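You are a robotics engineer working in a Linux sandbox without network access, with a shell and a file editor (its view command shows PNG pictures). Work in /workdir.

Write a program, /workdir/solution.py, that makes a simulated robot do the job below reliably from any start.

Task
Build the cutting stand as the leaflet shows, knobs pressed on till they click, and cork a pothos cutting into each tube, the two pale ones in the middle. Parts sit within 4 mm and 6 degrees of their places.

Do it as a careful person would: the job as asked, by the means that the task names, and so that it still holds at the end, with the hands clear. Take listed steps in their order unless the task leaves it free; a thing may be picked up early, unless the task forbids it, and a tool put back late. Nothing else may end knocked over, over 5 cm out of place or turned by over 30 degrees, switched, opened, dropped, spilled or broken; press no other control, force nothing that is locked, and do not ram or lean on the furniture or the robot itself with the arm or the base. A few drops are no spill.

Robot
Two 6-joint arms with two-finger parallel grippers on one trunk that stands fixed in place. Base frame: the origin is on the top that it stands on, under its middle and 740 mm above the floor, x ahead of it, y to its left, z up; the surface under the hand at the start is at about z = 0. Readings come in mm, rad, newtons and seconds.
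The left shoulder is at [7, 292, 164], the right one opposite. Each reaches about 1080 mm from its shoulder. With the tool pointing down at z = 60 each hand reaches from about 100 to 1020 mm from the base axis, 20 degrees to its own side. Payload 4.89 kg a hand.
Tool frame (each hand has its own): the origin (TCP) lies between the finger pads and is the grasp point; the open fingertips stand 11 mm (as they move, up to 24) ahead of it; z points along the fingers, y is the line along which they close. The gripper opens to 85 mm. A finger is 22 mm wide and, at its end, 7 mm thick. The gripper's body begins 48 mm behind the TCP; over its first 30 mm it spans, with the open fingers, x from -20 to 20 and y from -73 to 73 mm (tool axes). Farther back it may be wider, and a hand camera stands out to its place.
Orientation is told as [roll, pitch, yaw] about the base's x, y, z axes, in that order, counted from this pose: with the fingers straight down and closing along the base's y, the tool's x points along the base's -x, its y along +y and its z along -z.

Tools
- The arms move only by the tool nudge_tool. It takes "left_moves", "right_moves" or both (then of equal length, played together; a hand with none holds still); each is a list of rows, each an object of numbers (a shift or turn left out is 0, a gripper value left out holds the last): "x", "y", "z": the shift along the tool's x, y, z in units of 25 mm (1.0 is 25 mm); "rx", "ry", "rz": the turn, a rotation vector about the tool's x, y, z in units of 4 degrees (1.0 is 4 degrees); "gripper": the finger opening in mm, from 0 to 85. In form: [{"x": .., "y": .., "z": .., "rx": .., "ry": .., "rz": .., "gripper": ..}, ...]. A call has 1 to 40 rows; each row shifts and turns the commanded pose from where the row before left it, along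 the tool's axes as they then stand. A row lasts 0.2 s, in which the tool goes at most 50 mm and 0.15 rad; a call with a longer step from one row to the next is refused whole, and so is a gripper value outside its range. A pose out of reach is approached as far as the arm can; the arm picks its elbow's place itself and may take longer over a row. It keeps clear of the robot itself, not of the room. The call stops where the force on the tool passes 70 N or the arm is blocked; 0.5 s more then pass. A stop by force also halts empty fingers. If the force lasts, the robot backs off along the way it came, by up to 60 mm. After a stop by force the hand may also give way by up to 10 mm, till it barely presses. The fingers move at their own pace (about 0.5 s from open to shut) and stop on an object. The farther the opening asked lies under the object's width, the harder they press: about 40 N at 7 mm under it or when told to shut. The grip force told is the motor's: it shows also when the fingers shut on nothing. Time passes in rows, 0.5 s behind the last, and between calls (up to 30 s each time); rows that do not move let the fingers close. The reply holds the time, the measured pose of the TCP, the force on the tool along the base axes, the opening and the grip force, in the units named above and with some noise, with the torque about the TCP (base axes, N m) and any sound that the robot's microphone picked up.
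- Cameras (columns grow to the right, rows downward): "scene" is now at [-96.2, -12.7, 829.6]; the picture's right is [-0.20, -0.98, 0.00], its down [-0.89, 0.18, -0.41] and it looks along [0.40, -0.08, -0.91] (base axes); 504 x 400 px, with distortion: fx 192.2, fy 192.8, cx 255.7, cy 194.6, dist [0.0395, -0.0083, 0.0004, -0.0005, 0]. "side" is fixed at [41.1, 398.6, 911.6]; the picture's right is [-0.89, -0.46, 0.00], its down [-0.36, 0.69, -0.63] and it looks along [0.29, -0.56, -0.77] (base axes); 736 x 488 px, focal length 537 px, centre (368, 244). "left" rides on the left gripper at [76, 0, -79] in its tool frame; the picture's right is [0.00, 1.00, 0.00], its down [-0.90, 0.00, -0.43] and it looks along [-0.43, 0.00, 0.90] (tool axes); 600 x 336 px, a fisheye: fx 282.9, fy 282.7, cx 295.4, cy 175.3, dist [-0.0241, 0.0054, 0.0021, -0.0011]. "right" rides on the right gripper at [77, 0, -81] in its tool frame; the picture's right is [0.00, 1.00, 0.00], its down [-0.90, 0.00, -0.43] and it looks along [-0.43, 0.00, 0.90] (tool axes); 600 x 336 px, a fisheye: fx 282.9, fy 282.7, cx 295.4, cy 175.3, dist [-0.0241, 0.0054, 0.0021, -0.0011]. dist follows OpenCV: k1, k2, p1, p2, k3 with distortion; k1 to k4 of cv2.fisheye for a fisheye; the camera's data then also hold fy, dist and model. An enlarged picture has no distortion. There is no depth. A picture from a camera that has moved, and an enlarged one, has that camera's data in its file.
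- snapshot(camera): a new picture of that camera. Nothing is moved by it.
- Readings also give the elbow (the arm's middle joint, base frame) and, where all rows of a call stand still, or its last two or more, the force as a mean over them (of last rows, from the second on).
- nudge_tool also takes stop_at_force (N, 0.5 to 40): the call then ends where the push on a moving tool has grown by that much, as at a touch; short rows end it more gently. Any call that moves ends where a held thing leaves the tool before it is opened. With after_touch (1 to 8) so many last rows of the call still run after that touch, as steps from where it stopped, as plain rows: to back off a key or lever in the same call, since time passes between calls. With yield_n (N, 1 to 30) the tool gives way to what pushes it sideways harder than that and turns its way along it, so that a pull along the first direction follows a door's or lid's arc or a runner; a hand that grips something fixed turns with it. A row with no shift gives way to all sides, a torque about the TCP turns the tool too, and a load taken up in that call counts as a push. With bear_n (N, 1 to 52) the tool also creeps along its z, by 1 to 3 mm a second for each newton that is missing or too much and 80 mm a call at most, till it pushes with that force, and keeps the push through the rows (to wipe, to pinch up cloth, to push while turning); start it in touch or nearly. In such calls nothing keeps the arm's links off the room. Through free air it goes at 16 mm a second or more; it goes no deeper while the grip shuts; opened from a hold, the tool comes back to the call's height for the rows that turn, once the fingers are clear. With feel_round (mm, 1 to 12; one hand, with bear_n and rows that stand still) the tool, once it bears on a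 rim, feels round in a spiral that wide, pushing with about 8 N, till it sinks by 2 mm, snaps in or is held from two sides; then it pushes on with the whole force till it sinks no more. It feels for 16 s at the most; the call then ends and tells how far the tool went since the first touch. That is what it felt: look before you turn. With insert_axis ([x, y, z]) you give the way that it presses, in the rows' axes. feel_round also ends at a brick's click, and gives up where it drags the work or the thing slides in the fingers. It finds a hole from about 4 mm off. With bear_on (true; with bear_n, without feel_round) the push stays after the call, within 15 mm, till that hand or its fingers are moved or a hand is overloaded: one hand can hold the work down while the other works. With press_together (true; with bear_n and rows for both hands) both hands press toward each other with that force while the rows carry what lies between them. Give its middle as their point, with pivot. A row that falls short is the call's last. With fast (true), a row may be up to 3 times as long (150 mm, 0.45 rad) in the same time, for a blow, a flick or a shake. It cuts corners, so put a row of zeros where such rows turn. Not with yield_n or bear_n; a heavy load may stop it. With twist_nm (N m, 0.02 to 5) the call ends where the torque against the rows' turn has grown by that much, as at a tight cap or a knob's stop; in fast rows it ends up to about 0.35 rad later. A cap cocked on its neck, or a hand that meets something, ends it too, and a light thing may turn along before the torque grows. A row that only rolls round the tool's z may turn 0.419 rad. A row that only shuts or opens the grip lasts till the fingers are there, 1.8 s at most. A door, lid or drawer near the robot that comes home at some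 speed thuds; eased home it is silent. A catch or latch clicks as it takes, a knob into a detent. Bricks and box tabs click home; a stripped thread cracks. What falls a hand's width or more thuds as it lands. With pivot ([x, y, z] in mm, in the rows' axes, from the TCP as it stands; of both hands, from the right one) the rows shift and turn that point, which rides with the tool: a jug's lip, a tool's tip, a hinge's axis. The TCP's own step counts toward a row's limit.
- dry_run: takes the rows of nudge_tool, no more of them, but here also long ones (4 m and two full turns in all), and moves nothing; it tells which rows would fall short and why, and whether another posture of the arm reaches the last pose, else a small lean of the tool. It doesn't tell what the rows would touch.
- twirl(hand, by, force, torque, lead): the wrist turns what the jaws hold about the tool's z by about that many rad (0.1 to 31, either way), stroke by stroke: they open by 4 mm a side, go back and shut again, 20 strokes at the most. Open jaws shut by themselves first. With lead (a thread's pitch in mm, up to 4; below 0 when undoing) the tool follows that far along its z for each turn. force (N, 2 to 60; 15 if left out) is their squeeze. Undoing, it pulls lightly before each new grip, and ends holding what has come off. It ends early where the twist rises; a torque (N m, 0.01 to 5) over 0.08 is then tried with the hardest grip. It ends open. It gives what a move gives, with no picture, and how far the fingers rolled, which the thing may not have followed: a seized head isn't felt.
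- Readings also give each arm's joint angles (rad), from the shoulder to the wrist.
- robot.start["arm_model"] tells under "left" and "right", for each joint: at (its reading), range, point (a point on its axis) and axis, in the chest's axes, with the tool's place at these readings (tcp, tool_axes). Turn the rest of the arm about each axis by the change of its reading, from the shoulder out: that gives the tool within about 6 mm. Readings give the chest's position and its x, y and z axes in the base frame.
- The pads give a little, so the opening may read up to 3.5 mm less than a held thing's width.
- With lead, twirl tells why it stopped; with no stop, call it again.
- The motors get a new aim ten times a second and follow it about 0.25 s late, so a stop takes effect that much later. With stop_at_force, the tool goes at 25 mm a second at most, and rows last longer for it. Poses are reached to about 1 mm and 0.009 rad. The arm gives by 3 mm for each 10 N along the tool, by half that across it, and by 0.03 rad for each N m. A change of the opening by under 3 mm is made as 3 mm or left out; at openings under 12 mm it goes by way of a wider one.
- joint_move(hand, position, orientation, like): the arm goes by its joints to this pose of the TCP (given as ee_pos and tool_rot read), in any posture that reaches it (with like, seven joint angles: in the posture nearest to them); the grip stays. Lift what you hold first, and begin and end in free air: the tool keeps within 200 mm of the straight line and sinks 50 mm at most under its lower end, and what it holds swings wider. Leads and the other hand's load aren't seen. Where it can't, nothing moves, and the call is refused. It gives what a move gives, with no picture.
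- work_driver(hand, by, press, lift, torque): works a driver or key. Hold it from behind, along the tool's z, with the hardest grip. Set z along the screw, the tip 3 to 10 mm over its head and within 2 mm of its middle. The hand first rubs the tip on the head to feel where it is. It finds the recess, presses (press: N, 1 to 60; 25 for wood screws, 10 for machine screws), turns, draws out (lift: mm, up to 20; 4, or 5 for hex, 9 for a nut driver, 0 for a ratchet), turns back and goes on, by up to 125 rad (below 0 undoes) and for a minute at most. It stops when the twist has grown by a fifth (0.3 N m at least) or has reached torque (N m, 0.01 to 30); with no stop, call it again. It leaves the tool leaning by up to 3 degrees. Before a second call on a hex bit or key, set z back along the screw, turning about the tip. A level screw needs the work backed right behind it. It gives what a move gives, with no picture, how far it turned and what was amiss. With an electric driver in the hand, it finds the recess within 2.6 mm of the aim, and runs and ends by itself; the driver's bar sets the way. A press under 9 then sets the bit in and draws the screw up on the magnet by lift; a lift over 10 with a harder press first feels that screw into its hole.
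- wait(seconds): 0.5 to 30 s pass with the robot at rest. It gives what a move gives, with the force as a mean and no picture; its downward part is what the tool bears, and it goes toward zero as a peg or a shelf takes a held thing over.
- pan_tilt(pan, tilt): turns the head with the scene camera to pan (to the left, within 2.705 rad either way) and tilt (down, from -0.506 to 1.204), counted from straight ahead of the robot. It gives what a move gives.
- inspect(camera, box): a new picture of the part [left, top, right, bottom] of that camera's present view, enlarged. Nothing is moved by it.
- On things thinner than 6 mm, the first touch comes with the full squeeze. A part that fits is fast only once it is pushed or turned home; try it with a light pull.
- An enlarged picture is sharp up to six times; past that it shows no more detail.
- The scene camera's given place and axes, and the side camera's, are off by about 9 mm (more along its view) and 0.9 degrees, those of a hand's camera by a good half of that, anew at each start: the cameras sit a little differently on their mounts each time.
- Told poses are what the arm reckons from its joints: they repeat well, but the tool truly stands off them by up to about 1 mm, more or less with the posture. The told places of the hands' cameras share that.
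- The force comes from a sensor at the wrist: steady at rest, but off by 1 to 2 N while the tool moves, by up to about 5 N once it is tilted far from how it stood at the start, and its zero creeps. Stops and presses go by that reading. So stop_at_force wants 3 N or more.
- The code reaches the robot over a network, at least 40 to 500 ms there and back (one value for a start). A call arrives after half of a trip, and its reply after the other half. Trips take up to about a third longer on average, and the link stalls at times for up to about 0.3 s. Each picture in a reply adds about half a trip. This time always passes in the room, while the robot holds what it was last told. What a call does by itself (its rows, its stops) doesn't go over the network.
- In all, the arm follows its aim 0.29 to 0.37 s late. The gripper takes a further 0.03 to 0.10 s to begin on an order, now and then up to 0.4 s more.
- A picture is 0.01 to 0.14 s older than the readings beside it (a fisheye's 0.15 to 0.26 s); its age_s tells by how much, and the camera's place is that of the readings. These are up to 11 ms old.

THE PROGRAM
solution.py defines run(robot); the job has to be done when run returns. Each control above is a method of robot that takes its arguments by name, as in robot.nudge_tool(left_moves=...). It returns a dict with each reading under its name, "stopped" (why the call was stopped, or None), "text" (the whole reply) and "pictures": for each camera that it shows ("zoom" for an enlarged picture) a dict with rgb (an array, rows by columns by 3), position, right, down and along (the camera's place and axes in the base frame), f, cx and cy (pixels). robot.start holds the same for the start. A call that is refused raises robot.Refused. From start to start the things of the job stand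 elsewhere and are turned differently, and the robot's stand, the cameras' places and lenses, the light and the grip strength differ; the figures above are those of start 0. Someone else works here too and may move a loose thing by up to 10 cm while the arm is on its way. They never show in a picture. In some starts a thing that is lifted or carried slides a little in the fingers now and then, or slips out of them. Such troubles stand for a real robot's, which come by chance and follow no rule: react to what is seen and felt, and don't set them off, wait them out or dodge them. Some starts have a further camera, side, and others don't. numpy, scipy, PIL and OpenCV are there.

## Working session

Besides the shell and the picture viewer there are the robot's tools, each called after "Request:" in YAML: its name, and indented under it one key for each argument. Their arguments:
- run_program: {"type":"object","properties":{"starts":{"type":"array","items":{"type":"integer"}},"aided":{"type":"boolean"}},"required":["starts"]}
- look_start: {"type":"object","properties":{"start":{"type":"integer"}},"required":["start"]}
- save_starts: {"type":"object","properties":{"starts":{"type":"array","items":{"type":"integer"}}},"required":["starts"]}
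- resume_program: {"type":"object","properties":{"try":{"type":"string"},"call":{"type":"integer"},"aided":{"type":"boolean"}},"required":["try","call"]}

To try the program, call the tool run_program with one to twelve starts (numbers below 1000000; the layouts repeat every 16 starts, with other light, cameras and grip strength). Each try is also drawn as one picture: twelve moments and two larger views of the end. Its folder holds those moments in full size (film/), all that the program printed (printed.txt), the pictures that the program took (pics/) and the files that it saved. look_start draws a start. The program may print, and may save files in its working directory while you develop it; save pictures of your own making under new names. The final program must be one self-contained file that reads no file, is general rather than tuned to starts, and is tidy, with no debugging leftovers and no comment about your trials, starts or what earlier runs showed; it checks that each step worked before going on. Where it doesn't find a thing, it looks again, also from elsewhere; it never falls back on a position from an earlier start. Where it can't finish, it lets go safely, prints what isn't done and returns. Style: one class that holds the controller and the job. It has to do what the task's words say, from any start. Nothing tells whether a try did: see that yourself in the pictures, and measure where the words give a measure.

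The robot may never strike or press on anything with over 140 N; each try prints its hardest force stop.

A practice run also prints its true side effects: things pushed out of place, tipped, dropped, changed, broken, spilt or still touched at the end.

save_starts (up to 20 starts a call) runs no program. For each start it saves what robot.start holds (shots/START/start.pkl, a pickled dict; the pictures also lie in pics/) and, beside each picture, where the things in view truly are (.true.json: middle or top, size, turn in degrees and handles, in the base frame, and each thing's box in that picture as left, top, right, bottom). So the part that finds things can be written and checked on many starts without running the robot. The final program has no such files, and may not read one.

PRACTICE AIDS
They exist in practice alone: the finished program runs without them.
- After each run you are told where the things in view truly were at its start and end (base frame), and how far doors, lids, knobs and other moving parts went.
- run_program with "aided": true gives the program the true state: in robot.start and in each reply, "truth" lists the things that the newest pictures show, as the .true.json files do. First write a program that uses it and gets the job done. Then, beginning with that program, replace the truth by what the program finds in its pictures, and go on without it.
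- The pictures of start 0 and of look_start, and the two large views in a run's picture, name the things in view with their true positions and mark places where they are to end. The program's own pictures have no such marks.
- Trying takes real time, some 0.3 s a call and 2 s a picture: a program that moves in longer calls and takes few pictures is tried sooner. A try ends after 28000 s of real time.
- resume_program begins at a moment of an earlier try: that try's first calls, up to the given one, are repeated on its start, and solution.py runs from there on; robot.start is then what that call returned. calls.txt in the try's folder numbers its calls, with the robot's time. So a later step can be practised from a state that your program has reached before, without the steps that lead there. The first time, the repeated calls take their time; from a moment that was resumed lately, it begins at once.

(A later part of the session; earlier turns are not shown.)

```bash
cd /workdir && cat dev/p5_motion.py
```

```text
# ---------------------------------------------------------------- the robot at work

APPROACH, HOVER = 50, 14


class CuttingStand:
    """The controller of both arms, and the job."""

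    def __init__(self, robot):
        self.robot, self.state = robot, robot.start
        self.arms = {hand: make_arm(hand, robot.start) for hand in HANDS}
        self.aim = {hand: self.tool(hand) for hand in HANDS}
        self.opening = {hand: 85.0 for hand in HANDS}
        self.load = {hand: np.zeros((0, 4)) for hand in HANDS}
        self.mount = {hand: np.linalg.inv(self.tool(hand)) @ told_camera(robot.start["pictures"][hand]) for hand in HANDS}
        self.eye = {hand: SimpleNamespace(fix=np.eye(4), cast=None) for hand in HANDS}
        self.blocks = {"trunk": trunk_blocks(self.arms.values()), "top": [block(pose(-500 * Z), (3000, 3000, 500))],
                       "unseen": [block(pose((510, 0, 0)), (220, 900, 200)), block(pose((680, 0, 0)), (70, 900, 268))]}
        self.rest = {hand: np.array([swing, -0.45, 1.25, 0.8, np.pi / 2, 0]) for hand, swing in zip(HANDS, (-0.5, -0.1))}
        self.random = np.random.default_rng(0)
        self.things, self.numbers, self.last_seen, self.unseen = [], itertools.count(), {}, np.ones(len(CELLS))
        self.plinth = self.holder = self.rack = self.examined = None
        self.failures, self.clicks = [], 0

    # ------------------------------------------------------------ moving

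    def tool(self, hand):
        axes = Rotation.from_euler("xyz", self.state[hand + "_tool_rot"]).as_matrix() @ FINGERS_DOWN
        return pose(self.state[hand + "_ee_pos"], axes)

    def width(self, hand):
        return self.state[hand + "_grip_width"]

    def joints(self, hand):
        return joints_for(self.arms[hand], self.aim[hand][None])[0][0]

    def squeezes(self, hand):
        return self.state[hand + "_finger_force"] > 0.6

    def holds(self, hand):
        """Whether the fingers press on something; they are given a moment to settle before the answer is no."""
        if not self.squeezes(hand):
            self.settle(hand)
        return self.squeezes(hand)

    def send(self, hand, poses, opening=None, **options):
        """Plays tool poses, one a row. Returns why the robot stopped early, or None."""
        stopped = None
        while len(poses) and not stopped:
            poses = in_rows([self.aim[hand], *poses])
            now, poses = poses[:40], poses[40:]
            rows = [row_between(A, B) for A, B in zip([self.aim[hand], *now], now)]
            if opening is not None:
                rows[0]["gripper"] = self.opening[hand] = float(opening)
            self.state = self.robot.nudge_tool(**{hand + "_moves": rows}, **options)
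            tool, stopped, opening = self.tool(hand), self.state["stopped"], None
            self.clicks += "heard:" in self.state["text"] and "snap" in self.state["text"]
            off, twist = apart(now[-1], tool)
            self.aim[hand] = tool if stopped or off > 2.5 or twist > 1.2 else now[-1].copy()
            if stopped and "left the tool" in stopped and self.squeezes(hand):
                passed = np.argmin([sum(apart(T, tool)) for T in now])
                poses, stopped = np.concatenate([now[max(passed, 1):], poses]), None
        return stopped

    def slide(self, hand, goal, speed=150, **options):
        """Moves the tool on a straight line, at this speed in mm a second."""
        way, twist = apart(self.aim[hand], goal)
        rows = int(np.ceil(max(way / (0.2 * speed), twist / 7, 1)))
        return self.send(hand, between(self.aim[hand], goal, np.arange(1, rows + 1) / rows), **options)

    def grip(self, hand, opening):
        self.send(hand, [self.aim[hand]], opening)

    def settle(self, hand):
        self.send(hand, [self.aim[hand]] * 2)

    def obstacles(self, without=()):
        return [b for name, blocks in self.blocks.items() if name not in without for b in blocks]

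    def obstacles_for(self, hand, without=()):
        """What a hand has to keep clear of while the other arm is at rest."""
        return self.obstacles(without) + self.arm_blocks(other(hand), self.rest[other(hand)])

    def arm_blocks(self, hand, Q):
        T, joints = arm_at(self.arms[hand], Q[None])
        blocks = [rod(a[0], b[0], radius + 20) for a, b, radius, _ in arm_rods(self.arms[hand], joints)]
        blocks += ball_blocks(T[0], self.load[hand][::len(self.load[hand]) // 12 + 1], 25)
        return blocks + [block(T[0] @ pose((20, 0, -65)), (70, 65, 85), 25)]

    def clearance(self, hand, Q, balls, blocks):
        """How far the arm and the balls on its tool stay from the blocks and the arm, for each row of joint angles."""
        T, joints = arm_at(self.arms[hand], Q)
        rods = arm_rods(self.arms[hand], joints)
        (centres, radii), at = arm_balls(rods), placed_balls(T, balls)
        upper, wrist = rods[0][3] + rods[1][3], rods[-1][3]
        least = np.minimum(gap(at, balls[:, 3], blocks), gap(centres[:, upper:], radii[upper:] + 8, blocks))
        foreign = [b for b in blocks if not any(b is own for own in self.blocks["trunk"])]
        least = np.minimum(least, 5 * gap(centres[:, :upper], radii[:upper] + 8, foreign))
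        for a, b, radius, _ in rods[:2] + rods[3:4]:
            least = np.minimum(least, rod_gap(at, balls[:, 3], a, b, radius + 10))
        for a, b, radius, _ in rods[:2]:
            least = np.minimum(least, rod_gap(centres[:, -wrist:], radii[-wrist:], a, b, radius + 12))
        return least

    def room_at(self, hand, T, balls, blocks):
        """The clearance at each of the tool poses; far below zero where a pose is out of reach."""
        Q, reached = joints_for(self.arms[hand], T)
        room = np.full(len(T), -1e3)
        if reached.any():
            room[reached] = self.clearance(hand, Q[reached], balls, blocks)
        return room

    def route(self, hand, goal, opening, tries, care=1.0):
        """Joint angles, closely spaced, along a free way to the goal pose; None if no way is found.

        Away from its ends, the way keeps more and more clear of all that is known, and high over what isn't.
        """
        arm, ends = self.arms[hand], np.stack([self.aim[hand], goal])
        (first, last), (_, reached) = joints_for(arm, ends)
        balls = np.vstack([pad_balls(opening), hand_balls(opening), self.load[hand]])
        blocks = self.obstacles() + self.arm_blocks(other(hand), self.joints(other(hand)))
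        rooms, heights = self.clearance(hand, np.stack([first, last]), balls, blocks), lowest(ends, balls)

        def free_part(a, b):
            Q = np.linspace(a, b, int(joint_span(a, b)) + 2)
            T = arm_at(arm, Q)[0]
            off = np.linalg.norm(T[:, None, :3, 3] - ends[:, :3, 3], axis=2)
            free = self.clearance(hand, Q, balls, blocks) >= np.minimum(25 * care, (rooms + 0.1 * care * off).min(1)) - 1.5
            free &= lowest(T, balls) >= care * np.minimum(140, (heights + 0.25 * off).min(1) - 15)
            free &= np.abs(joints_for(arm, T)[0] - Q).max(1) < 0.01
            return Q[:np.argmin([*free, False])]

        def waypoint(turns, corner):
            """Above the ends at first; then near the corner, or on the way from it to a posture with the hand high."""
            T = arm_at(arm, corner[None])[0]
            by = (60, 140, 260)[turns] * Z if turns < 3 else self.random.uniform((-120, -120, -20), (120, 120, 160))
            (near,), (fine,) = joints_for(arm, shifted(T, by))
            high = self.random.uniform((-0.6, -0.4, 0.9, 0.8, 1.2, -2), (1.2, 0.5, 2.0, 2.2, 1.9, 2))
            return near if fine and (turns < 3 or turns % 2) else corner + (high - corner) * self.random.uniform(0.2, 1, 6)

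        return connect(first, last, free_part, waypoint, tries) if reached and rooms[1] > -3 else None

    def travel(self, hand, goal, opening=None, alone=True, tries=120):
        """Takes the tool round everything known to the goal pose. Returns whether it got there."""
        if alone:
            self.park(other(hand))
        widest = min(max(opening or 0, self.width(hand)), 85)
        Q = self.route(hand, goal, widest, tries)
        if Q is None and tries > 50:
            Q = self.route(hand, goal, widest, tries, care=0.35)
        if Q is None:
            return False
        T = arm_at(self.arms[hand], Q)[0]
        spins = Rotation.from_matrix(T[:-1, :3, :3].transpose(0, 2, 1) @ T[1:, :3, :3]).magnitude()
        steps = np.maximum(np.linalg.norm(np.diff(T[:, :3, 3], axis=0), axis=1) / 45, spins / 0.135)
        gone = np.r_[0, np.cumsum(np.maximum(steps, np.abs(np.diff(Q, axis=0)).max(1) / 0.2) + 1e-9)]
        rows = np.arange(int(np.ceil(gone[-1])) + 2)
        pace = np.minimum(1, np.minimum(rows + 1, len(rows) - rows) / 3)
        marks = np.cumsum(pace) / pace.sum() * gone[-1]
        poses = arm_at(self.arms[hand], np.column_stack([np.interp(marks, gone, q) for q in Q.T]))[0]
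        poses[-1] = goal
        stopped = self.send(hand, [*poses, goal], opening)
        off, twist = apart(goal, self.tool(hand))
        return not stopped and off < 4 and twist < 2

    def park(self, hand):
        """Folds the arm up on its own side, if it isn't there yet."""
        rest = arm_at(self.arms[hand], self.rest[hand][None])[0][0]
        return apart(rest, self.aim[hand])[0] < 5 or self.travel(hand, rest, alone=False)
```

```bash
cd /workdir && sed -n 30,105p dev/p2_vision.py; cat dev/p4_find.py
```

```text
def make_view(picture, eye, hidden=()):
    """A picture with its camera; hidden lists sets of balls (x, y, z, radius) whose outlines are masked out."""
    if eye.cast is None:
        eye.cast = colour_cast(picture["rgb"])
    rgb = cv2.GaussianBlur((picture["rgb"] / eye.cast).astype(np.float32), (0, 0), 0.8)
    view = SimpleNamespace(rgb=rgb, told=told_camera(picture), eye=eye, f=picture["f"], maps={},
                           centre=np.array([picture["cx"], picture["cy"]]) - 0.5, seen=np.ones(rgb.shape[:2], np.uint8))
    veil(view, [])
    for balls in hidden:
        uv, depth = project(view, balls[:, :3])
        for middle, z, radius in zip(uv, depth, balls[:, 3]):
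            if z > 1.5 * radius and np.abs(middle).max() < 5000:
                cv2.circle(view.seen, tuple(middle.astype(int)), int(radius * view.f / z) + 1, 0, -1)
    return view


def camera(view):
    return view.told @ view.eye.fix


def project(view, points):
    C = camera(view)
    local = (np.asarray(points, float) - C[:3, 3]) @ C[:3, :3]
    depth = local[..., 2]
    return local[..., :2] * (view.f / np.maximum(depth, 1))[..., None] + view.centre, depth


def sample(image, uv):
    """The image's values at these pixels; zero outside."""
    flat = uv.reshape(-1, 2).astype(np.float32)
    count = len(flat)
    flat = np.pad(np.clip(flat, -9, 9999), ((0, 1024 - count % 1024), (0, 0))).reshape(-1, 1024, 2)
    values = cv2.remap(image, flat, None, cv2.INTER_LINEAR)
    return values.reshape(-1, *image.shape[2:])[:count].reshape(uv.shape[:-1] + image.shape[2:])


def veil(view, blocks):
    """Notes how far the view reaches at each pixel before one of these blocks hides what lies behind."""
    rows, columns = np.mgrid[:view.seen.shape[0]:3, :view.seen.shape[1]:3]
    C = camera(view)
    rays = np.dstack([(np.dstack([columns, rows]) - view.centre) / view.f, 1 + 0 * rows]) @ C[:3, :3].T
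    view.depth = cv2.erode(hits(C[:3, 3], rays, blocks), np.ones((2, 2), np.uint8))


def sighted(view, points, colour="green"):
    """The pixels of these points, and which of them the view shows; leaves hide what has another colour."""
    uv, depth = project(view, points)
    seen = (sample(view.seen, uv) > 0) & (depth > 20) & (depth < sample(view.depth, uv / 3) + 4)
    return uv, seen if colour in ("green", "stem", "cork") else seen & (sample(tint(view, "stem"), uv) < 0.6)


def ramp(value, low, high):
    return np.clip((value - low) / (high - low), 0, 1)


def glass_maps(view):
    """Glass makes what lies behind it a little greener: a map of where that shows, and one that steps up at its edges."""
    r, g, b = np.moveaxis(cv2.GaussianBlur(view.rgb, (0, 0), 1.2), 2, 0)
    green, yellow = (g - r) / (g + 10), (g - b) / (g + 10)
    green -= np.median(np.append(green[(np.hypot(green, yellow) < 0.04) & (view.seen > 0)], 0))
    on_grey = ramp(green, 0.015, 0.035) * ramp(-green, -0.14, -0.1) * ramp(-np.abs(yellow - 0.02), -0.1, -0.06)
    on_wood = ramp(-green, 0.04, 0.06) * ramp(green, -0.17, -0.12)
    return {"glass": np.float32(on_grey + 0.4 * on_wood), "glaze": np.float32(0.6 * np.arcsinh(np.minimum(green, 0.07) / 0.04))}


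def tint(view, name):
    """How well each pixel has this colour, from 0 to 1."""
    if "hue" not in view.maps:
        r, g, b = np.moveaxis(cv2.GaussianBlur(view.rgb, (0, 0), 0.6), 2, 0)
        light = (r + g + b) / 3
        view.maps["hue"] = np.degrees(np.arctan2(r - g, g - b))
        view.maps["saturation"] = np.hypot(r - g, g - b) / (light + 3)
        grey = np.median(light[(view.maps["saturation"] < 0.08) & (view.seen > 0)].tolist() + [100])
        view.maps["paper"] = (ramp(light / grey, 0.95, 1.5) * ramp(-view.maps["saturation"], -0.2, -0.1)).astype(np.float32)
    if name == "stem" and name not in view.maps:
        view.maps[name] = cv2.dilate(tint(view, "green"), np.ones((3, 3), np.uint8))


# ---------------------------------------------------------------- finding things

TABLE = ((-110, 760), (-640, 520))
CELL = 3.0


def ground(area, z=0.0):
    """The points of a level grid over the area, as rows along x by columns along y."""
    x, y = np.meshgrid(np.arange(*area[0], CELL), np.arange(*area[1], CELL), indexing="ij")
    return np.stack([x, y, z + 0 * x], axis=2)


CELLS = ground(TABLE, 18)[::7, ::7].reshape(-1, 3)


def around(place, radius):
    return (place[0] - radius, place[0] + radius), (place[1] - radius, place[1] + radius)


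def unseen_share(views):
    """For each of the top's cells, how likely these views would have missed a thing there."""
    return 0.4 ** sum((sighted(view, CELLS)[1] for view in views), np.zeros(len(CELLS)))


def matches(shape, views, area=TABLE, turns=None, height=0.0, count=1):
    """The poses in which the shape best explains its colour in the views, as (score, pose), best first."""
    found = []
    for rest in shape.rests:
        probe = rest.probe
        extent = np.linalg.norm(probe[:, :2], axis=1).max()
        margin = int(extent / CELL) + 1
        wider = [(low - margin * CELL, high + margin * CELL) for low, high in area]
        maps = {z: tint_at(views, shape.tint, ground(wider, z + height))[0].astype(np.float32) for z in set(probe[:, 2])}
        step = min(np.degrees(5 / extent), 10)
        best, best_turn = -np.ones(next(iter(maps.values())).shape), 0
        for degrees in np.arange(*(turns or (0, rest.period)), step):
            cells = np.round(probe[:, :2] @ turn(Z, degrees)[:2, :2].T / CELL).astype(int) + margin
            score = 0
            for z, colour in maps.items():
                level = probe[:, 2] == z
                kernel = np.bincount(cells[level] @ (2 * margin + 1, 1), probe[level, 3], (2 * margin + 1) ** 2)
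                score = score + cv2.filter2D(colour, -1, kernel.reshape(2 * margin + 1, -1), borderType=cv2.BORDER_CONSTANT)
            best, best_turn = np.maximum(best, score), np.where(score > best, degrees, best_turn)
        best, best_turn = best[margin:-margin, margin:-margin], best_turn[margin:-margin, margin:-margin]
        peaks = np.argwhere(best == ndimage.maximum_filter(best, 9))
        for i, j in sorted(peaks, key=lambda at: -best[tuple(at)])[:4 * count]:
            T = flat_pose(area[0][0] + CELL * i, area[1][0] + CELL * j, height, best_turn[i, j]) @ rest.pose
            found.append((float(best[i, j]), T))
    return distinct(shape, found)[:count]


def middle_of(shape, T):
    return carry(T, (shape.solids[0].min(0) + shape.solids[0].max(0)) / 2) if hasattr(shape, "solids") else T[:3, 3]


def fit_part(shape, T, views, reaches=(8, 4, 2)):
    """As fit, for a thing that stands on the top; a loose part that doesn't fit so may rest on something else."""
    T, share = fit(shape, T, views, ON_TOP, reaches, firmness=1.5)
    if 0.1 < share < 0.75 and any(shape is part for part in (UPRIGHT, RAIL, KNOB)):
        raised, better = fit(shape, T, views, FREE[:, :3] if shape is KNOB else FREE, (14, 10, 6, 4, 2.5), firmness=0.5)
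        if better > share + 0.15 and carry(raised, np.vstack(shape.solids))[:, 2].min() > -3:
            return raised, better
    return T, share


def locate(shape, views, count=1, heights=(0,), **search):
    """The best fitting poses of the shape, as (share of its edges that agree, pose), best first."""
    found = [T for z in heights for score, T in matches(shape, views, height=z, count=count + 3, **search) if score > 0.12]
    return distinct(shape, [fit_part(shape, T, views, (14, 8, 4, 2.5))[::-1] for T in found])


def distinct(shape, found):
    kept = []
    for score, T in sorted(found, key=lambda match: -match[0]):
        if all(np.linalg.norm(middle_of(shape, T) - middle_of(shape, better)) > 22 for _, better in kept):
            kept.append((score, T))
    return kept


def directions(count):
    """Unit vectors spread evenly over the sphere."""
    z = 1 - (2 * np.arange(count) + 1) / count
    a = np.arange(count) * np.pi * (3 - np.sqrt(5))
    return np.column_stack([np.sqrt(1 - z * z) * np.cos(a), np.sqrt(1 - z * z) * np.sin(a), z])


def read(volume, corner, spacing, points):
    """The values of a grid of cubes at these points."""
    cells = np.clip(np.round((points - corner) / spacing).astype(int), 0, np.array(volume.shape) - 1)
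    return volume[cells[..., 0], cells[..., 1], cells[..., 2]]


def rod_freedom(T):
    return np.column_stack([FREE[:, :3], np.vstack([np.zeros((3, 2)), T[:3, :2]])])


def other_way_up(T, length):
    return T @ pose(length * Z, turn(X, 180))


def bore_seen(T, views):
    """How surely the views show the rim of a knob's bore at T's origin; below zero if they show a plain face."""
    total = 0
    for view in views:
        uv, seen = sighted(view, carry(T, lathe(*((0, r) for r in (3, 3.8, 4.6, 5.4, 7, 7.8)), sides=16)), "brass")
        light = np.log(sample(view.rgb, uv).mean(1) + 10).reshape(6, 16)
        rim = np.median(light[4:].min(0) - light[:4].min(0))
        facing = T[:3, 2] @ unit(T[:3, 3] - view.told[:3, 3])
        if facing > 0.25: log('    bore', round(facing, 2), round(rim, 2), round(seen.mean(), 2))
        total += ramp(facing, 0.25, 0.6) * ramp(seen.mean(), 0.6, 1) * (ramp(rim, 0, 0.24) - 0.5)
    return total


def fit_knob(T, views):
    """As fit_part, for a knob in any attitude."""
    attitudes = [np.eye(3)] + [turn(Z, yaw) @ turn(Y, 90) for yaw in range(0, 180, 30)]
    fits = [fit_part(KNOB, pose(middle_of(KNOB, T), axes) @ pose(-11.5 * Z), views) for axes in attitudes]
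    log('    knob', [round(s, 2) for _, s in fits])
    T, share = max(fits, key=lambda found: found[1] + 0.06 * found[0][2, 2])
    return max((T, other_way_up(T, 23)), key=lambda T: bore_seen(T, views)), share


def roundness(T, view):
    """How much better the tube's rounded bottom than a square end fits the view at T's origin."""
    light = cv2.GaussianBlur(np.log(view.rgb.mean(2) + 10), (0, 0), 0.8)
    shifts, strengths = np.array(list(itertools.product(np.arange(-3, 3.1, 0.5), [0], np.arange(-7, 7.1, 0.5)))), []
    T = pose(T[:3, 3], axes_along(T[:3, 2], np.cross(T[:3, 2], view.told[:3, 2])))
    for shape in (TUBE, SQUARE_END):
        points, normals = outline(shape, T, view, 1.5)
        end = (points - T[:3, 3]) @ T[:3, 2] < 12
        uv, normals = project(view, points[end] + (shifts @ T[:3, :3].T)[:, None])[0], normals[end]
        step = np.abs(sample(light, uv + 1.5 * normals) - sample(light, uv - 1.5 * normals))
        strengths.append(np.minimum(step / 0.06, 1).mean(1).max() if end.any() else 0)
    log('    roundness', np.round(strengths, 2))
    return strengths[0] - strengths[1]


def fit_tube(T, views):
    """The pose that lays a tube on the views, and how well they agree with it, from 0 to 1."""
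    heights = np.arange(-60, 206)
    window = np.r_[np.full(10, -1.5), np.full(10, 2), np.ones(126), np.full(10, 2), np.full(10, -1.5)] / 166
    for reach in (12, 7, 4):
        T, _ = fit(None, T, views, rod_freedom(T), [reach] * 2, tube_marks, 0.3)
        ridges = [glass_ridge(T, view, heights, 1) for view in views]
        along = sum(np.maximum(ridge.max(1), 0) * seen for ridge, _, _, seen in ridges) / (sum(seen for *_, seen in ridges) + 0.7)
        score = np.correlate(along, window)
        T = T @ pose((score.argmax() - 50) * Z)
    return T, float(min(2.2 * score.max(), 1))


def tube_at_rest(T):
    """Sets a tube that nearly stands upright, and one that nearly lies on the top level."""
    middle, axis = middle_of(TUBE, T), T[:3, 2]
    if abs(axis[2]) > 0.99:
        axis = Z
    elif abs(axis[2]) < 0.12 and middle[2] < 17:
        middle[2], axis = 12.5, axis * (1, 1, 0)
    return pose(middle, axes_along(axis)) @ pose(-72.5 * Z)


def tube_matches(views, area):
    """Poses of a rod of glass with none round it, in any attitude, as (score, pose), best first."""
    wider, spacing = [(low - 80, high + 80) for low, high in area], 2 * CELL
    layers = [tint_at(views, "glass", ground(wider, z)[::2, ::2]) for z in np.arange(0, 290, spacing)]
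    glass = ndimage.uniform_filter(np.stack([value ** 2 * count / (count + 1) * (count > 1) for value, count in layers], 2), 2)
    glass -= 0.8 * ndimage.uniform_filter(glass, 9)
    corner, ways, found = np.array([wider[0][0], wider[1][0], 0]) - CELL, directions(1200)[:610], []
    for cell in np.argsort(-glass, axis=None)[:3000:2]:
        middle = corner + spacing * np.array(np.unravel_index(cell, glass.shape))
        way = ways[middle[2] - 72 * ways[:, 2] > -8]
        score = np.sqrt(np.maximum(read(glass, corner, spacing, middle + way[:, None] * np.arange(-66, 67, 11)[:, None]), 0)).mean(1)
        if len(way):
            found.append((float(score.max()), pose(middle, axes_along(way[score.argmax()])) @ pose(-72.5 * Z)))
    return distinct(TUBE, found)


def find_tubes(views, area):
    """The tubes in the area, as (agreement, pose), best first."""
    fits = [fit_tube(T, views) for _, T in tube_matches(views, area)[:24]]
    return distinct(TUBE, [(share, tube_at_rest(T)) for T, share in fits])


def cutting_matches(views, area, top=125):
    """Poses where a cork has a thin green stem on one side and leaves on the other, as (score, pose), best first."""
    wider = [(low - 90, high + 90) for low, high in area]
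    levels, corner = np.arange(0, top + 90, CELL), np.array([wider[0][0], wider[1][0], 0])

    def volume(name):
        layers = [tint_at(views, name, ground(wider, z)) for z in levels]
        return np.stack([value ** 2 * count / (count + 0.5) * (count > 1) for value, count in layers], 2).astype(np.float32)

    green, cork = volume("stem"), ndimage.uniform_filter(volume("cork"), 5)
    leafy, thick = ndimage.maximum_filter(ndimage.uniform_filter(green, 3), 7), ndimage.uniform_filter(green, 5)
    thin = ndimage.maximum_filter(np.minimum(green, 2 * (green - thick)), 2)
    likely = (cork > 0.3) & (ndimage.maximum_filter(green, 21) > 0.3)
    likely[1::2] = likely[:, 1::2] = likely[:, :, 1::2] = likely[:, :, :2] = likely[:, :, levels > top] = False
    ways, found = directions(1500), []
    for middle in corner + CELL * np.argwhere(likely):
        way = ways[middle[2] - 90 * ways[:, 2] > -6]
        stem = read(thin, corner, CELL, middle - way[:, None] * np.arange(24, 86, 6)[:, None]).mean(1)
        leaves = read(leafy, corner, CELL, middle + way[:, None] * np.arange(30, 76, 15)[:, None]).mean(1)
        score = np.maximum(stem, 0) * (0.3 + leaves) * read(cork, corner, CELL, middle[None])
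        found.append((float(score.max()), pose(middle - 3 * way[score.argmax()], axes_along(way[score.argmax()]))))
    return distinct(CORK, [match for match in found if match[0] > 0.02])


def leafiness(T, views):
    """How surely there is green where the cutting's leaves should be."""
    rings = np.stack([lathe((z, 0), (z, 7), (z, 14), (z, 21), sides=12) for z in (48, 62)])
    value, count = tint_at(views, "green", carry(T, rings))
    return float(np.mean((value * (count > 0)).max(1))) if count.any() else 0.5


def fit_cutting(T, views, reaches=(8, 5, 3, 2), freedom=None, firmness=0.0):
    """The pose that lays the cork's outline and the stem on the views, and how well all agrees, from 0 to 1."""
    anchor = T
    for reach in reaches:
        T, _ = fit(CORK, T, views, rod_freedom(T) if freedom is None else freedom, [reach], stem_marks, firmness, anchor)
    stem = [stem_marks(T, view, 1) for view in views]
    error, weight = np.concatenate([mark_errors(m, T)[0] for m in stem]), np.concatenate([m.weight for m in stem])
    along = (np.sum(weight * (np.abs(error) < 6)) + 1) / (len(weight) + 3)
    inside = tint_at(views, "cork", carry(T, lathe((-6, 5), (4, 9), (12, 9), sides=6)))[0].mean()
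    edges = max(fit(CORK, T, views, FIXED, [2])[1], 0)
    return T, float(np.sqrt(along * inside * (0.4 + 0.6 * edges) * min(1, 0.1 + 1.2 * leafiness(T, views))))


def fit_corked(T, views):
    """As fit_cutting, for a cutting that hangs by its cork in a hole, with its stem out of sight."""
    T, edges = fit(HEAD, T, views, FREE[:, :3], (7, 4, 2), firmness=3.0)
    inside = tint_at(views, "cork", carry(T, lathe((5, 7), (11, 7), sides=6)))[0].mean()
    log('    corked', round(edges, 2), round(inside, 2), round(leafiness(T, views), 2))
    return T, float(np.sqrt(inside * (0.3 + 0.7 * max(edges, 0))) * leafiness(T, views))


def same_cutting(A, B):
    """Whether two poses lean on the same cork or the same stem."""
    off = A[:3, 3] - B[:3, 3] + 6 * (A[:3, 2] - B[:3, 2])
    stem = carry(np.linalg.inv(B) @ A, np.outer((-30, -55, -80), Z))
    astray = np.linalg.norm(stem - np.outer(np.clip(stem[:, 2], -95, 60), Z), axis=1)
    return np.linalg.norm(off * (1, 1, 0.6)) < (19 if angle_between(A[:3, 2], B[:3, 2]) > 35 else 24) or np.median(astray) < 9


def find_cuttings(views, area, holes, known):
    """The cuttings in the area or in the holes, but for those at the known poses, as (agreement, pose), best first."""
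    kept = [(1, T) for T in known]
    fits = [fit_cutting(T, views)[::-1] for _, T in cutting_matches(views, area)[:32]]
    fits += [fit_corked(T, views)[::-1] for T in holes if tint_at(views, "green", carry(T, 50 * Z))[1] > 1]
    for score, T in sorted(fits, key=lambda match: -match[0]):
        if score > 0.4 and not any(same_cutting(T, better) for _, better in kept):
            kept.append((score, T))
    return kept[len(known):]


def shade_of(T, views):
    """Whether the cutting is dark or pale, by the hue of its stem and its leaves."""
    local = np.vstack([np.outer(np.arange(-80, -20, 0.5), Z), lathe((45, 4), (55, 10), (55, 20), (70, 10), sides=12)])
    hues = [[-18.0]]
    for view in views:
        uv, seen = sighted(view, carry(T, local))
        green = seen & (sample(tint(view, "green"), uv) > 0.8)
        hues.append(sample(view.maps["hue"], uv)[green])
    return "dark" if np.mean(np.concatenate(hues) < -16) > 0.5 else "pale"


def find_walls(views):
    """The blocks of the walls behind and to the right of the top, from their brown skirting."""
    brown, count = tint_at(views, "skirting", ground(((100, 900), (-850, -300))))

    def first(seen, brown, start, sign, otherwise):
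        share = np.sum(brown * seen, 1) / np.maximum(np.sum(seen, 1), 12)
        return start + sign * CELL * np.argmax(share > 0.4) if np.any(share > 0.4) else otherwise

    back = first(count[160:, 110:] > 0, brown[160:, 110:], 580, 1, 680)
    right = first(count[:150, ::-1].T[60:] > 0, brown[:150, ::-1].T[60:], -481, -1, -550)
    return wall_blocks(back, right)
```

```bash
cd /workdir && cat dev/p6_look.py
```

```text
    # ------------------------------------------------------------ what is where

    def add(self, sort, T, shade=None, on=None):
        thing = SimpleNamespace(name=f"{sort} {next(self.numbers)}", sort=sort, kind=KINDS[sort], shade=shade,
                                T=None, on=None, sure=False, tries=0)
        self.things.append(thing)
        self.note(thing, T, on)
        return thing

    def note(self, thing, T, on=None):
        """Keeps where the thing is and what it sits in; what sits in it goes along. T is None while it is held."""
        for rider in self.things:
            if rider.on is thing:
                self.note(rider, T @ np.linalg.inv(thing.T) @ rider.T, thing)
        if T is not None and thing.sort == "cutting" and on is None:
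            T = pose(T[:3, 3], axes_along(T[:3, 2], Z))
            stem = carry(T, np.outer(np.arange(-85, 5, 5), Z))
            if T[2, 2] > 0.4 and any(np.linalg.norm(stem - hole[:3, 3], axis=1).min() < 14 for hole in self.holder_holes()):
                on = self.holder
        for stand, seat in self.seats(thing.sort) if T is not None and on is None else ():
            if T[2, 2] > 0.98 and apart(T, seat)[0] < (9 if thing.sort == "tube" else 3.5):
                T, on = seat if thing.sort == "tube" else T, stand
        thing.T, thing.on = T, on
        if T is None:
            self.blocks[thing.name] = []
        else:
            self.blocks[thing.name] = cutting_blocks(T) if thing.sort == "cutting" else boxes(thing.kind.shape, T)

    def forget(self, thing, place):
        """Gives the thing up as lost somewhere near this place."""
        log('  FORGET', thing.name, np.round(place))
        self.things = [known for known in self.things if known is not thing]
        self.last_seen[thing.sort] = np.array(place)
        del self.blocks[thing.name]

    def all_of(self, *sorts):
        return [thing for thing in self.things if thing.sort in sorts]

    def unfitted(self, sort, shade=None):
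        """The known things of this sort and shade that aren't part of the stand yet."""
        return [thing for thing in self.all_of(sort) if thing.on is not self.plinth and shade in (None, thing.shade)]

    def holder_holes(self):
        return [self.holder.T @ pose((x, 0, 102)) for x in HOLDER_HOLES]

    def seats(self, sort):
        """Where a thing of this sort can sit in the plinth or the rack, as (the stand, the pose)."""
        return ([(self.plinth, self.plinth.T @ seat) for step, seat, _ in STEPS if step == sort]
                + [(self.rack, self.rack.T @ pose((x, 0, 6))) for x in RACK_HOLES if sort == "tube"])

    # ------------------------------------------------------------ looking

    def screens(self, without=(), leaves=False):
        """The blocks that hide what lies behind them."""
        return [b for name, blocks in self.blocks.items() if name not in without
                and name.split()[0] not in ("top", "unseen", "walls", "tube")
                for b in (blocks[:-1] if name.startswith("cutting") and not leaves else blocks)]

    def shoot(self, hand, without=()):
        """A picture from a hand's camera, as a view in which the robot and the known things hide what they cover."""
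        picture = self.robot.inspect(camera=hand, box=ZOOM)["pictures"]["zoom"]
        hidden = []
        for side in HANDS:
            centres, radii = arm_balls(arm_rods(self.arms[side], arm_at(self.arms[side], self.joints(side)[None])[1]))
            opening = min(self.width(side), 85)
            balls = np.vstack([pad_balls(opening), hand_balls(opening)[7 * (side == hand):]])
            hidden += [np.column_stack([centres[0], radii + 12])[:-4 if side == hand else None],
                       np.column_stack([carry(self.tool(side), balls[:, :3]), balls[:, 3] + 2])]
        view = make_view(picture, self.eye[hand], hidden)
        veil(view, self.screens(without))
        return view

    def tool_for_view(self, hand, target, distance, yaw, lean=0.0, heading=0.0):
        """The tool pose from which the camera looks at the target, leaning by that much from straight down."""
        axes = turn(Z, heading) @ turn(Y, lean) @ turn(Z, yaw - heading) @ np.column_stack([Y, X, -Z])
        return pose(np.asarray(target, float) - distance * axes[:, 2], axes) @ np.linalg.inv(self.mount[hand])

    def viewpoints(self, hand, points, distance, without):
        """Tool poses with a view of the points: the poses, the directions of view and how good each view is."""
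        target, arm = points.mean(0), self.arms[hand]
        slants = [(0, 0), *itertools.product((22, 42, 60, 76), range(0, 360, 30))]
        options = np.array([(far, yaw, *slant) for far in (0, 70, 160) for yaw in range(0, 360, 45) for slant in slants])
        poses = np.stack([self.tool_for_view(hand, target, distance + far, *rest) for far, *rest in options])
        free = self.room_at(hand, poses, np.vstack([pad_balls(85), hand_balls(85)]), self.obstacles_for(hand)) > 25
        poses, options = poses[free], options[free]
        eyes, Q = (poses @ self.mount[hand])[:, :3, 3], joints_for(arm, poses)[0]
        centres, radii = arm_balls(arm_rods(arm, arm_at(arm, Q)[1])[:4])
        screens, seen = self.screens(without, True) + self.arm_blocks(other(hand), self.rest[other(hand)])[:7], np.zeros(len(poses))
        if len(self.load[other(hand)]):
            screens += ball_blocks(self.tool(other(hand)), hand_balls(self.width(other(hand)))[::2], 2)
        for point in points:
            seen += (hits(point, eyes - point, screens) > 1) & (rod_gap(centres, radii, eyes, point + 0 * eyes, 10) > 0)
        return poses, unit(target - eyes), seen / len(points) - options[:, 0] / 900 - (options[:, 2] / 130) ** 2

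    def look(self, hand, points, count, distance=200, without=(), views=(), axis=0 * Z):
        """Adds views of the points, from well spread places, up to count; the other hand helps where this one can't.

        The views of a thin thing with this axis are across it, and spread round it.
        """
        views, across = list(views), np.eye(3) - np.outer(axis, axis)
        for side in (hand, other(hand)):
            if len(views) >= count or len(self.load[side]) or side != hand and len(views) > 1:
                continue
            poses, ways, merit = self.viewpoints(side, points, distance, without)
            Q, merit = joints_for(self.arms[side], poses)[0], merit - 0.7 * (ways @ axis) ** 2
            for _ in range(count + 10):
                if len(views) == count or not np.any(merit > 0):
                    break
                spreads = [90 - np.abs(angle_between(ways @ across, view.told[:3, 2] @ across) - 90) for view in views]
                spread = np.min([*spreads, np.full(len(ways), 60)], 0)
                best = np.argmax(merit + spread / 70 - 0.06 * np.abs(Q - self.joints(side)).max(1) - 9 * (merit <= 0))
                if self.travel(side, poses[best], 85, tries=12):
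                    views.append(self.shoot(side, without))
                    merit[angle_between(ways, ways[best]) < 12] = 0
                else:
                    merit[np.abs(Q - Q[best]).max(1) < 0.5] = 0
        return views

    def look_at(self, hand, thing, count, views=()):
        """Adds close views of the thing, up to count."""
        distance = 300 if np.ptp(thing.kind.balls[:, 0]) > 150 else 190
        axis = thing.T[:3, 2] * (thing.sort in ("cutting", "tube"))
        return self.look(hand, self.marks_of(thing), count, distance, [thing.name], views, axis)

    # ------------------------------------------------------------ finding

    def survey(self):
        """Looks over the whole top with both hands, sets their cameras right and notes all that they show."""
        stations = {"right": ((480, -330, 520, 0), (230, -330, 520, 0), (200, -90, 520, 40), (450, -70, 520, 0),
                              (300, -20, 400, -75), (300, -20, 380, 90)),
                    "left": ((430, 100, 520, 0), (400, 320, 520, 0), (170, 220, 520, -40), (300, 20, 400, 75),
                             (300, 20, 380, -90))}
        seen = {hand: [] for hand in HANDS}
        for hand in HANDS:
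            for x, y, distance, yaw in stations[hand]:
                if self.travel(hand, self.tool_for_view(hand, (x, y, 0), distance, yaw), 85):
                    seen[hand].append(self.shoot(hand))
        views = seen["left"] + seen["right"]
        boards = [(shape, matches(shape, views)[0][1]) for shape in (PLINTH, RAIL)]
        for hand in HANDS:
            boards = list(zip((PLINTH, RAIL), calibrate(self.eye[hand], seen[hand], boards)))
        leaflet = matches(LEAFLET, views, ((380, 680), (-300, 250)), turns=(-15, 15))[0][1]
        self.blocks.update(leaflet=leaflet_blocks(leaflet), walls=find_walls(views))
        score, second = matches(LEAFLET, views, ((380, 680), (leaflet[1, 3] + 420, 800)), turns=(-9, 9))[0]
        if score > 0.2:
            self.blocks["other kit"] = other_kit_blocks(second)
        self.holder, self.rack = (self.add(sort, locate(KINDS[sort].shape, views)[0][1]) for sort in ("holder", "rack"))
        self.plinth = self.add("plinth", boards[0][1])
        for _, hole in self.seats("tube")[4:]:
            self.add("tube", hole)
        for view in views:
            veil(view, self.screens())
        rail = self.add("rail", boards[1][1])
        self.blocks["unseen"] = [block(pose((330, -100, 0)), (400, 570, 70)), block(self.holder.T, (180, 60, 205))]
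        for hand in HANDS[::-1]:
            seen[hand] += self.look(hand, self.marks_of(self.plinth), 4, 250, [self.plinth.name, rail.name])
            own = [view for view in seen[hand] if view.eye is self.eye[hand]]
            self.note(self.plinth, calibrate(self.eye[hand], own, boards, (3, 2, 2))[0])
            if hand == "right":
                seen[hand] += self.look(hand, carry(self.holder.T, brick((-130, 0, 130), (-45, 45), [25])), 4, 340)
        views = seen["left"] + seen["right"]
        for sort in ("upright", "knob", "cutting"):
            self.discover(sort, views, TABLE, heights=[0])
        del self.blocks["unseen"][0]
        save_views(views, 'survey')
        for view in views:
            veil(view, self.screens())
        self.unseen = unseen_share(views)

    def discover(self, sort, views, area, heights=(0, 28)):
        """Notes the things of this sort that the views show in the area and that aren't known yet."""
        kind = KINDS[sort]
        if sort == "cutting":
            holes = self.holder_holes() + [seat for _, seat in self.seats(sort) if self.fitted("rail", STEPS[2][1])]
            found = find_cuttings(views, area, holes, [thing.T for thing in self.all_of(sort) if thing.T is not None])
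        else:
            found = find_tubes(views, area) if sort == "tube" else locate(kind.shape, views, kind.count, heights, area=area)
        log('  discover', sort, [(round(s, 2), fmt(T)) for s, T in found[:5]])
        for share, T in found:
            shade = shade_of(T, views) if sort == "cutting" else None
            solid = self.obstacles(["unseen", *(cutting.name for cutting in self.all_of("cutting"))])
            apart_from_all = sort == "cutting" or gap(middle_of(kind.shape, T)[None, None], np.zeros(1), solid) > 2
            missing = sum(thing.shade == shade for thing in self.all_of(sort)) < (2 if shade else kind.count)
            if share > (0.25 if sort == "knob" else 0.5) and apart_from_all and missing:
                self.add(sort, T, shade).sure = share > 0.75

    def search(self, sort, enough, looks=14):
        """Looks near the last place of such a thing, and where the top was seen least, till there is enough."""
        low = self.obstacles(["top", "unseen", *(thing.name for thing in self.all_of("cutting"))])
        need = self.unseen + 0.01
        if sort in self.last_seen:
            need = 0.05 * need + np.exp(-np.linalg.norm(CELLS - self.last_seen[sort], axis=1) / 120)
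        need *= gap(CELLS[:, None], np.zeros(1), low + [block(b[0] @ pose(14 * Z), b[1]) for b in self.blocks["leaflet"][2:]]) > 5
        near, views, height = np.linalg.norm(CELLS - CELLS[:, None], axis=2) < 75, [], 190 if sort == "tube" else 75
        for _ in range(looks):
            if enough():
                break
            patch = np.flatnonzero(near[np.argmax(near @ need)])
            points = CELLS[patch[np.argsort(-need[patch])[:16:2]]]
            log('  search', sort, np.round(points.mean(0)))
            before, middles = self.blocks["unseen"], (points.mean(0), self.last_seen.get(sort, points[0]))
            self.blocks["unseen"] = before + [block(pose(middle * (1, 1, 0)), (200, 200, height)) for middle in middles]
            new = self.look(nearer_hand(points[0]), points + (height - 75) * Z / 3, 3 + (sort == "tube"), 225 + height)
            self.blocks["unseen"] = before
            need *= unseen_share(new)
            need[patch] *= 0.1
            views = views[-9:] + new
            if new:
                self.discover(sort, views, around(points.mean(0), 200))
        return enough()

    def marks_of(self, thing):
        """Points of the thing that a view should show."""
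        if thing.sort == "cutting":
            return carry(thing.T, np.outer((-70, -35, 4, 8, 12), Z))
        corners = np.vstack(thing.kind.shape.solids)
        return carry(thing.T, np.linspace(corners.min(0), corners.max(0), 7)[1:-1])

    def refit(self, thing, views):
        """The thing's pose by these views, and how well they agree with it."""
        if thing.sort == "tube":
            T, share = fit_tube(thing.T, views)
            return tube_at_rest(T), share
        if thing.sort != "cutting":
            return fit_knob(thing.T, views) if thing.sort == "knob" else fit_part(thing.kind.shape, thing.T, views)
        fits = [fit_cutting(thing.T, views, firmness=2.0)]
        if thing.on and thing.T[2, 2] > 0.97:
            fits.append(fit_corked(pose(thing.T[:3, 3]), views))
        return max(fits, key=lambda found: found[1])

    def examine(self, hand, thing):
        """Looks closely at the thing, unless that was just done, and notes where it is. Returns whether it is there."""
        if thing is self.examined:
            return True
        self.examined = thing
        if thing.on is self.rack:
            self.follow(hand, thing.on)
            return True
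        views = self.look_at(hand, thing, 2 if thing.sort in ("upright", "rail") else 3)
        if len(views) < 2:
            return True
        T, share = self.refit(thing, views)
        log('  examine', thing.name, fmt(T), round(share, 2), np.round(apart(T, thing.T), 1))
        if share < (0.35 if thing.sort == "knob" else 0.45):
            self.forget(thing, thing.T[:3, 3])
            if thing.on is self.holder:
                self.follow(hand, self.holder)
            self.discover(thing.sort, views, around(T[:3, 3], 120))
            return False
        self.note(thing, T)
        thing.shade, thing.sure = thing.shade and shade_of(T, views), True
        if thing.sort == "cutting" and len(self.all_of("knob")) < 2:
            self.discover("knob", views, around(T[:3, 3], 80))
        if thing.sort == "knob" and abs(T[2, 2]) < 0.5:
            views = self.look(hand, self.marks_of(thing), 3, 170, [thing.name], axis=np.cross(Z, T[:3, 2])) + views
            self.note(thing, fit_knob(T, views)[0])
        if thing.sort == "tube" and T[2, 2] < 0.9:
            self.tell_ends(hand, thing)
        return True

    def tell_ends(self, hand, tube):
        """Looks closely at both ends of a fallen tube, to note which is its bottom."""
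        def rounded(T):
            views = self.look(hand, carry(T, np.outer((-5, 0, 10), Z)), 1, 170, [tube.name], axis=2 * T[:3, 2])
            save_views(views, f'end{self.robot.n}'); log('  END', self.robot.n, np.round(T[:3].ravel(), 4).tolist())
            return sum(roundness(T, view) for view in views)

        self.note(tube, max((tube.T, other_way_up(tube.T, 145)), key=rounded))

    def follow(self, hand, stand):
        """Looks whether the plinth, the rack or the holder is where it was, and finds it anew if it isn't."""
        shape, without = stand.kind.shape, [stand.name]
        views = self.look_at(hand, stand, 2)
        T, share = self.refit(stand, views) if views else (stand.T, 1)
        log('  follow', stand.name, fmt(T), round(share, 2), np.round(apart(T, stand.T), 1))
        if share < 0.5:
            without += [thing.name for thing in self.things if thing.on is stand]
            views += self.look(hand, self.marks_of(stand), 3, 480, without)
            turns = (yaw_of(stand.T) - 60, yaw_of(stand.T) + 60)
            fits = locate(shape, views, area=around(stand.T[:3, 3], 150), turns=turns)
            share, T = max([(share + 0.1, T), *fits], key=lambda match: match[0])
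            log('  found', stand.name, fmt(T), round(share, 2), np.round(apart(T, stand.T), 1))
        self.note(stand, T)
```

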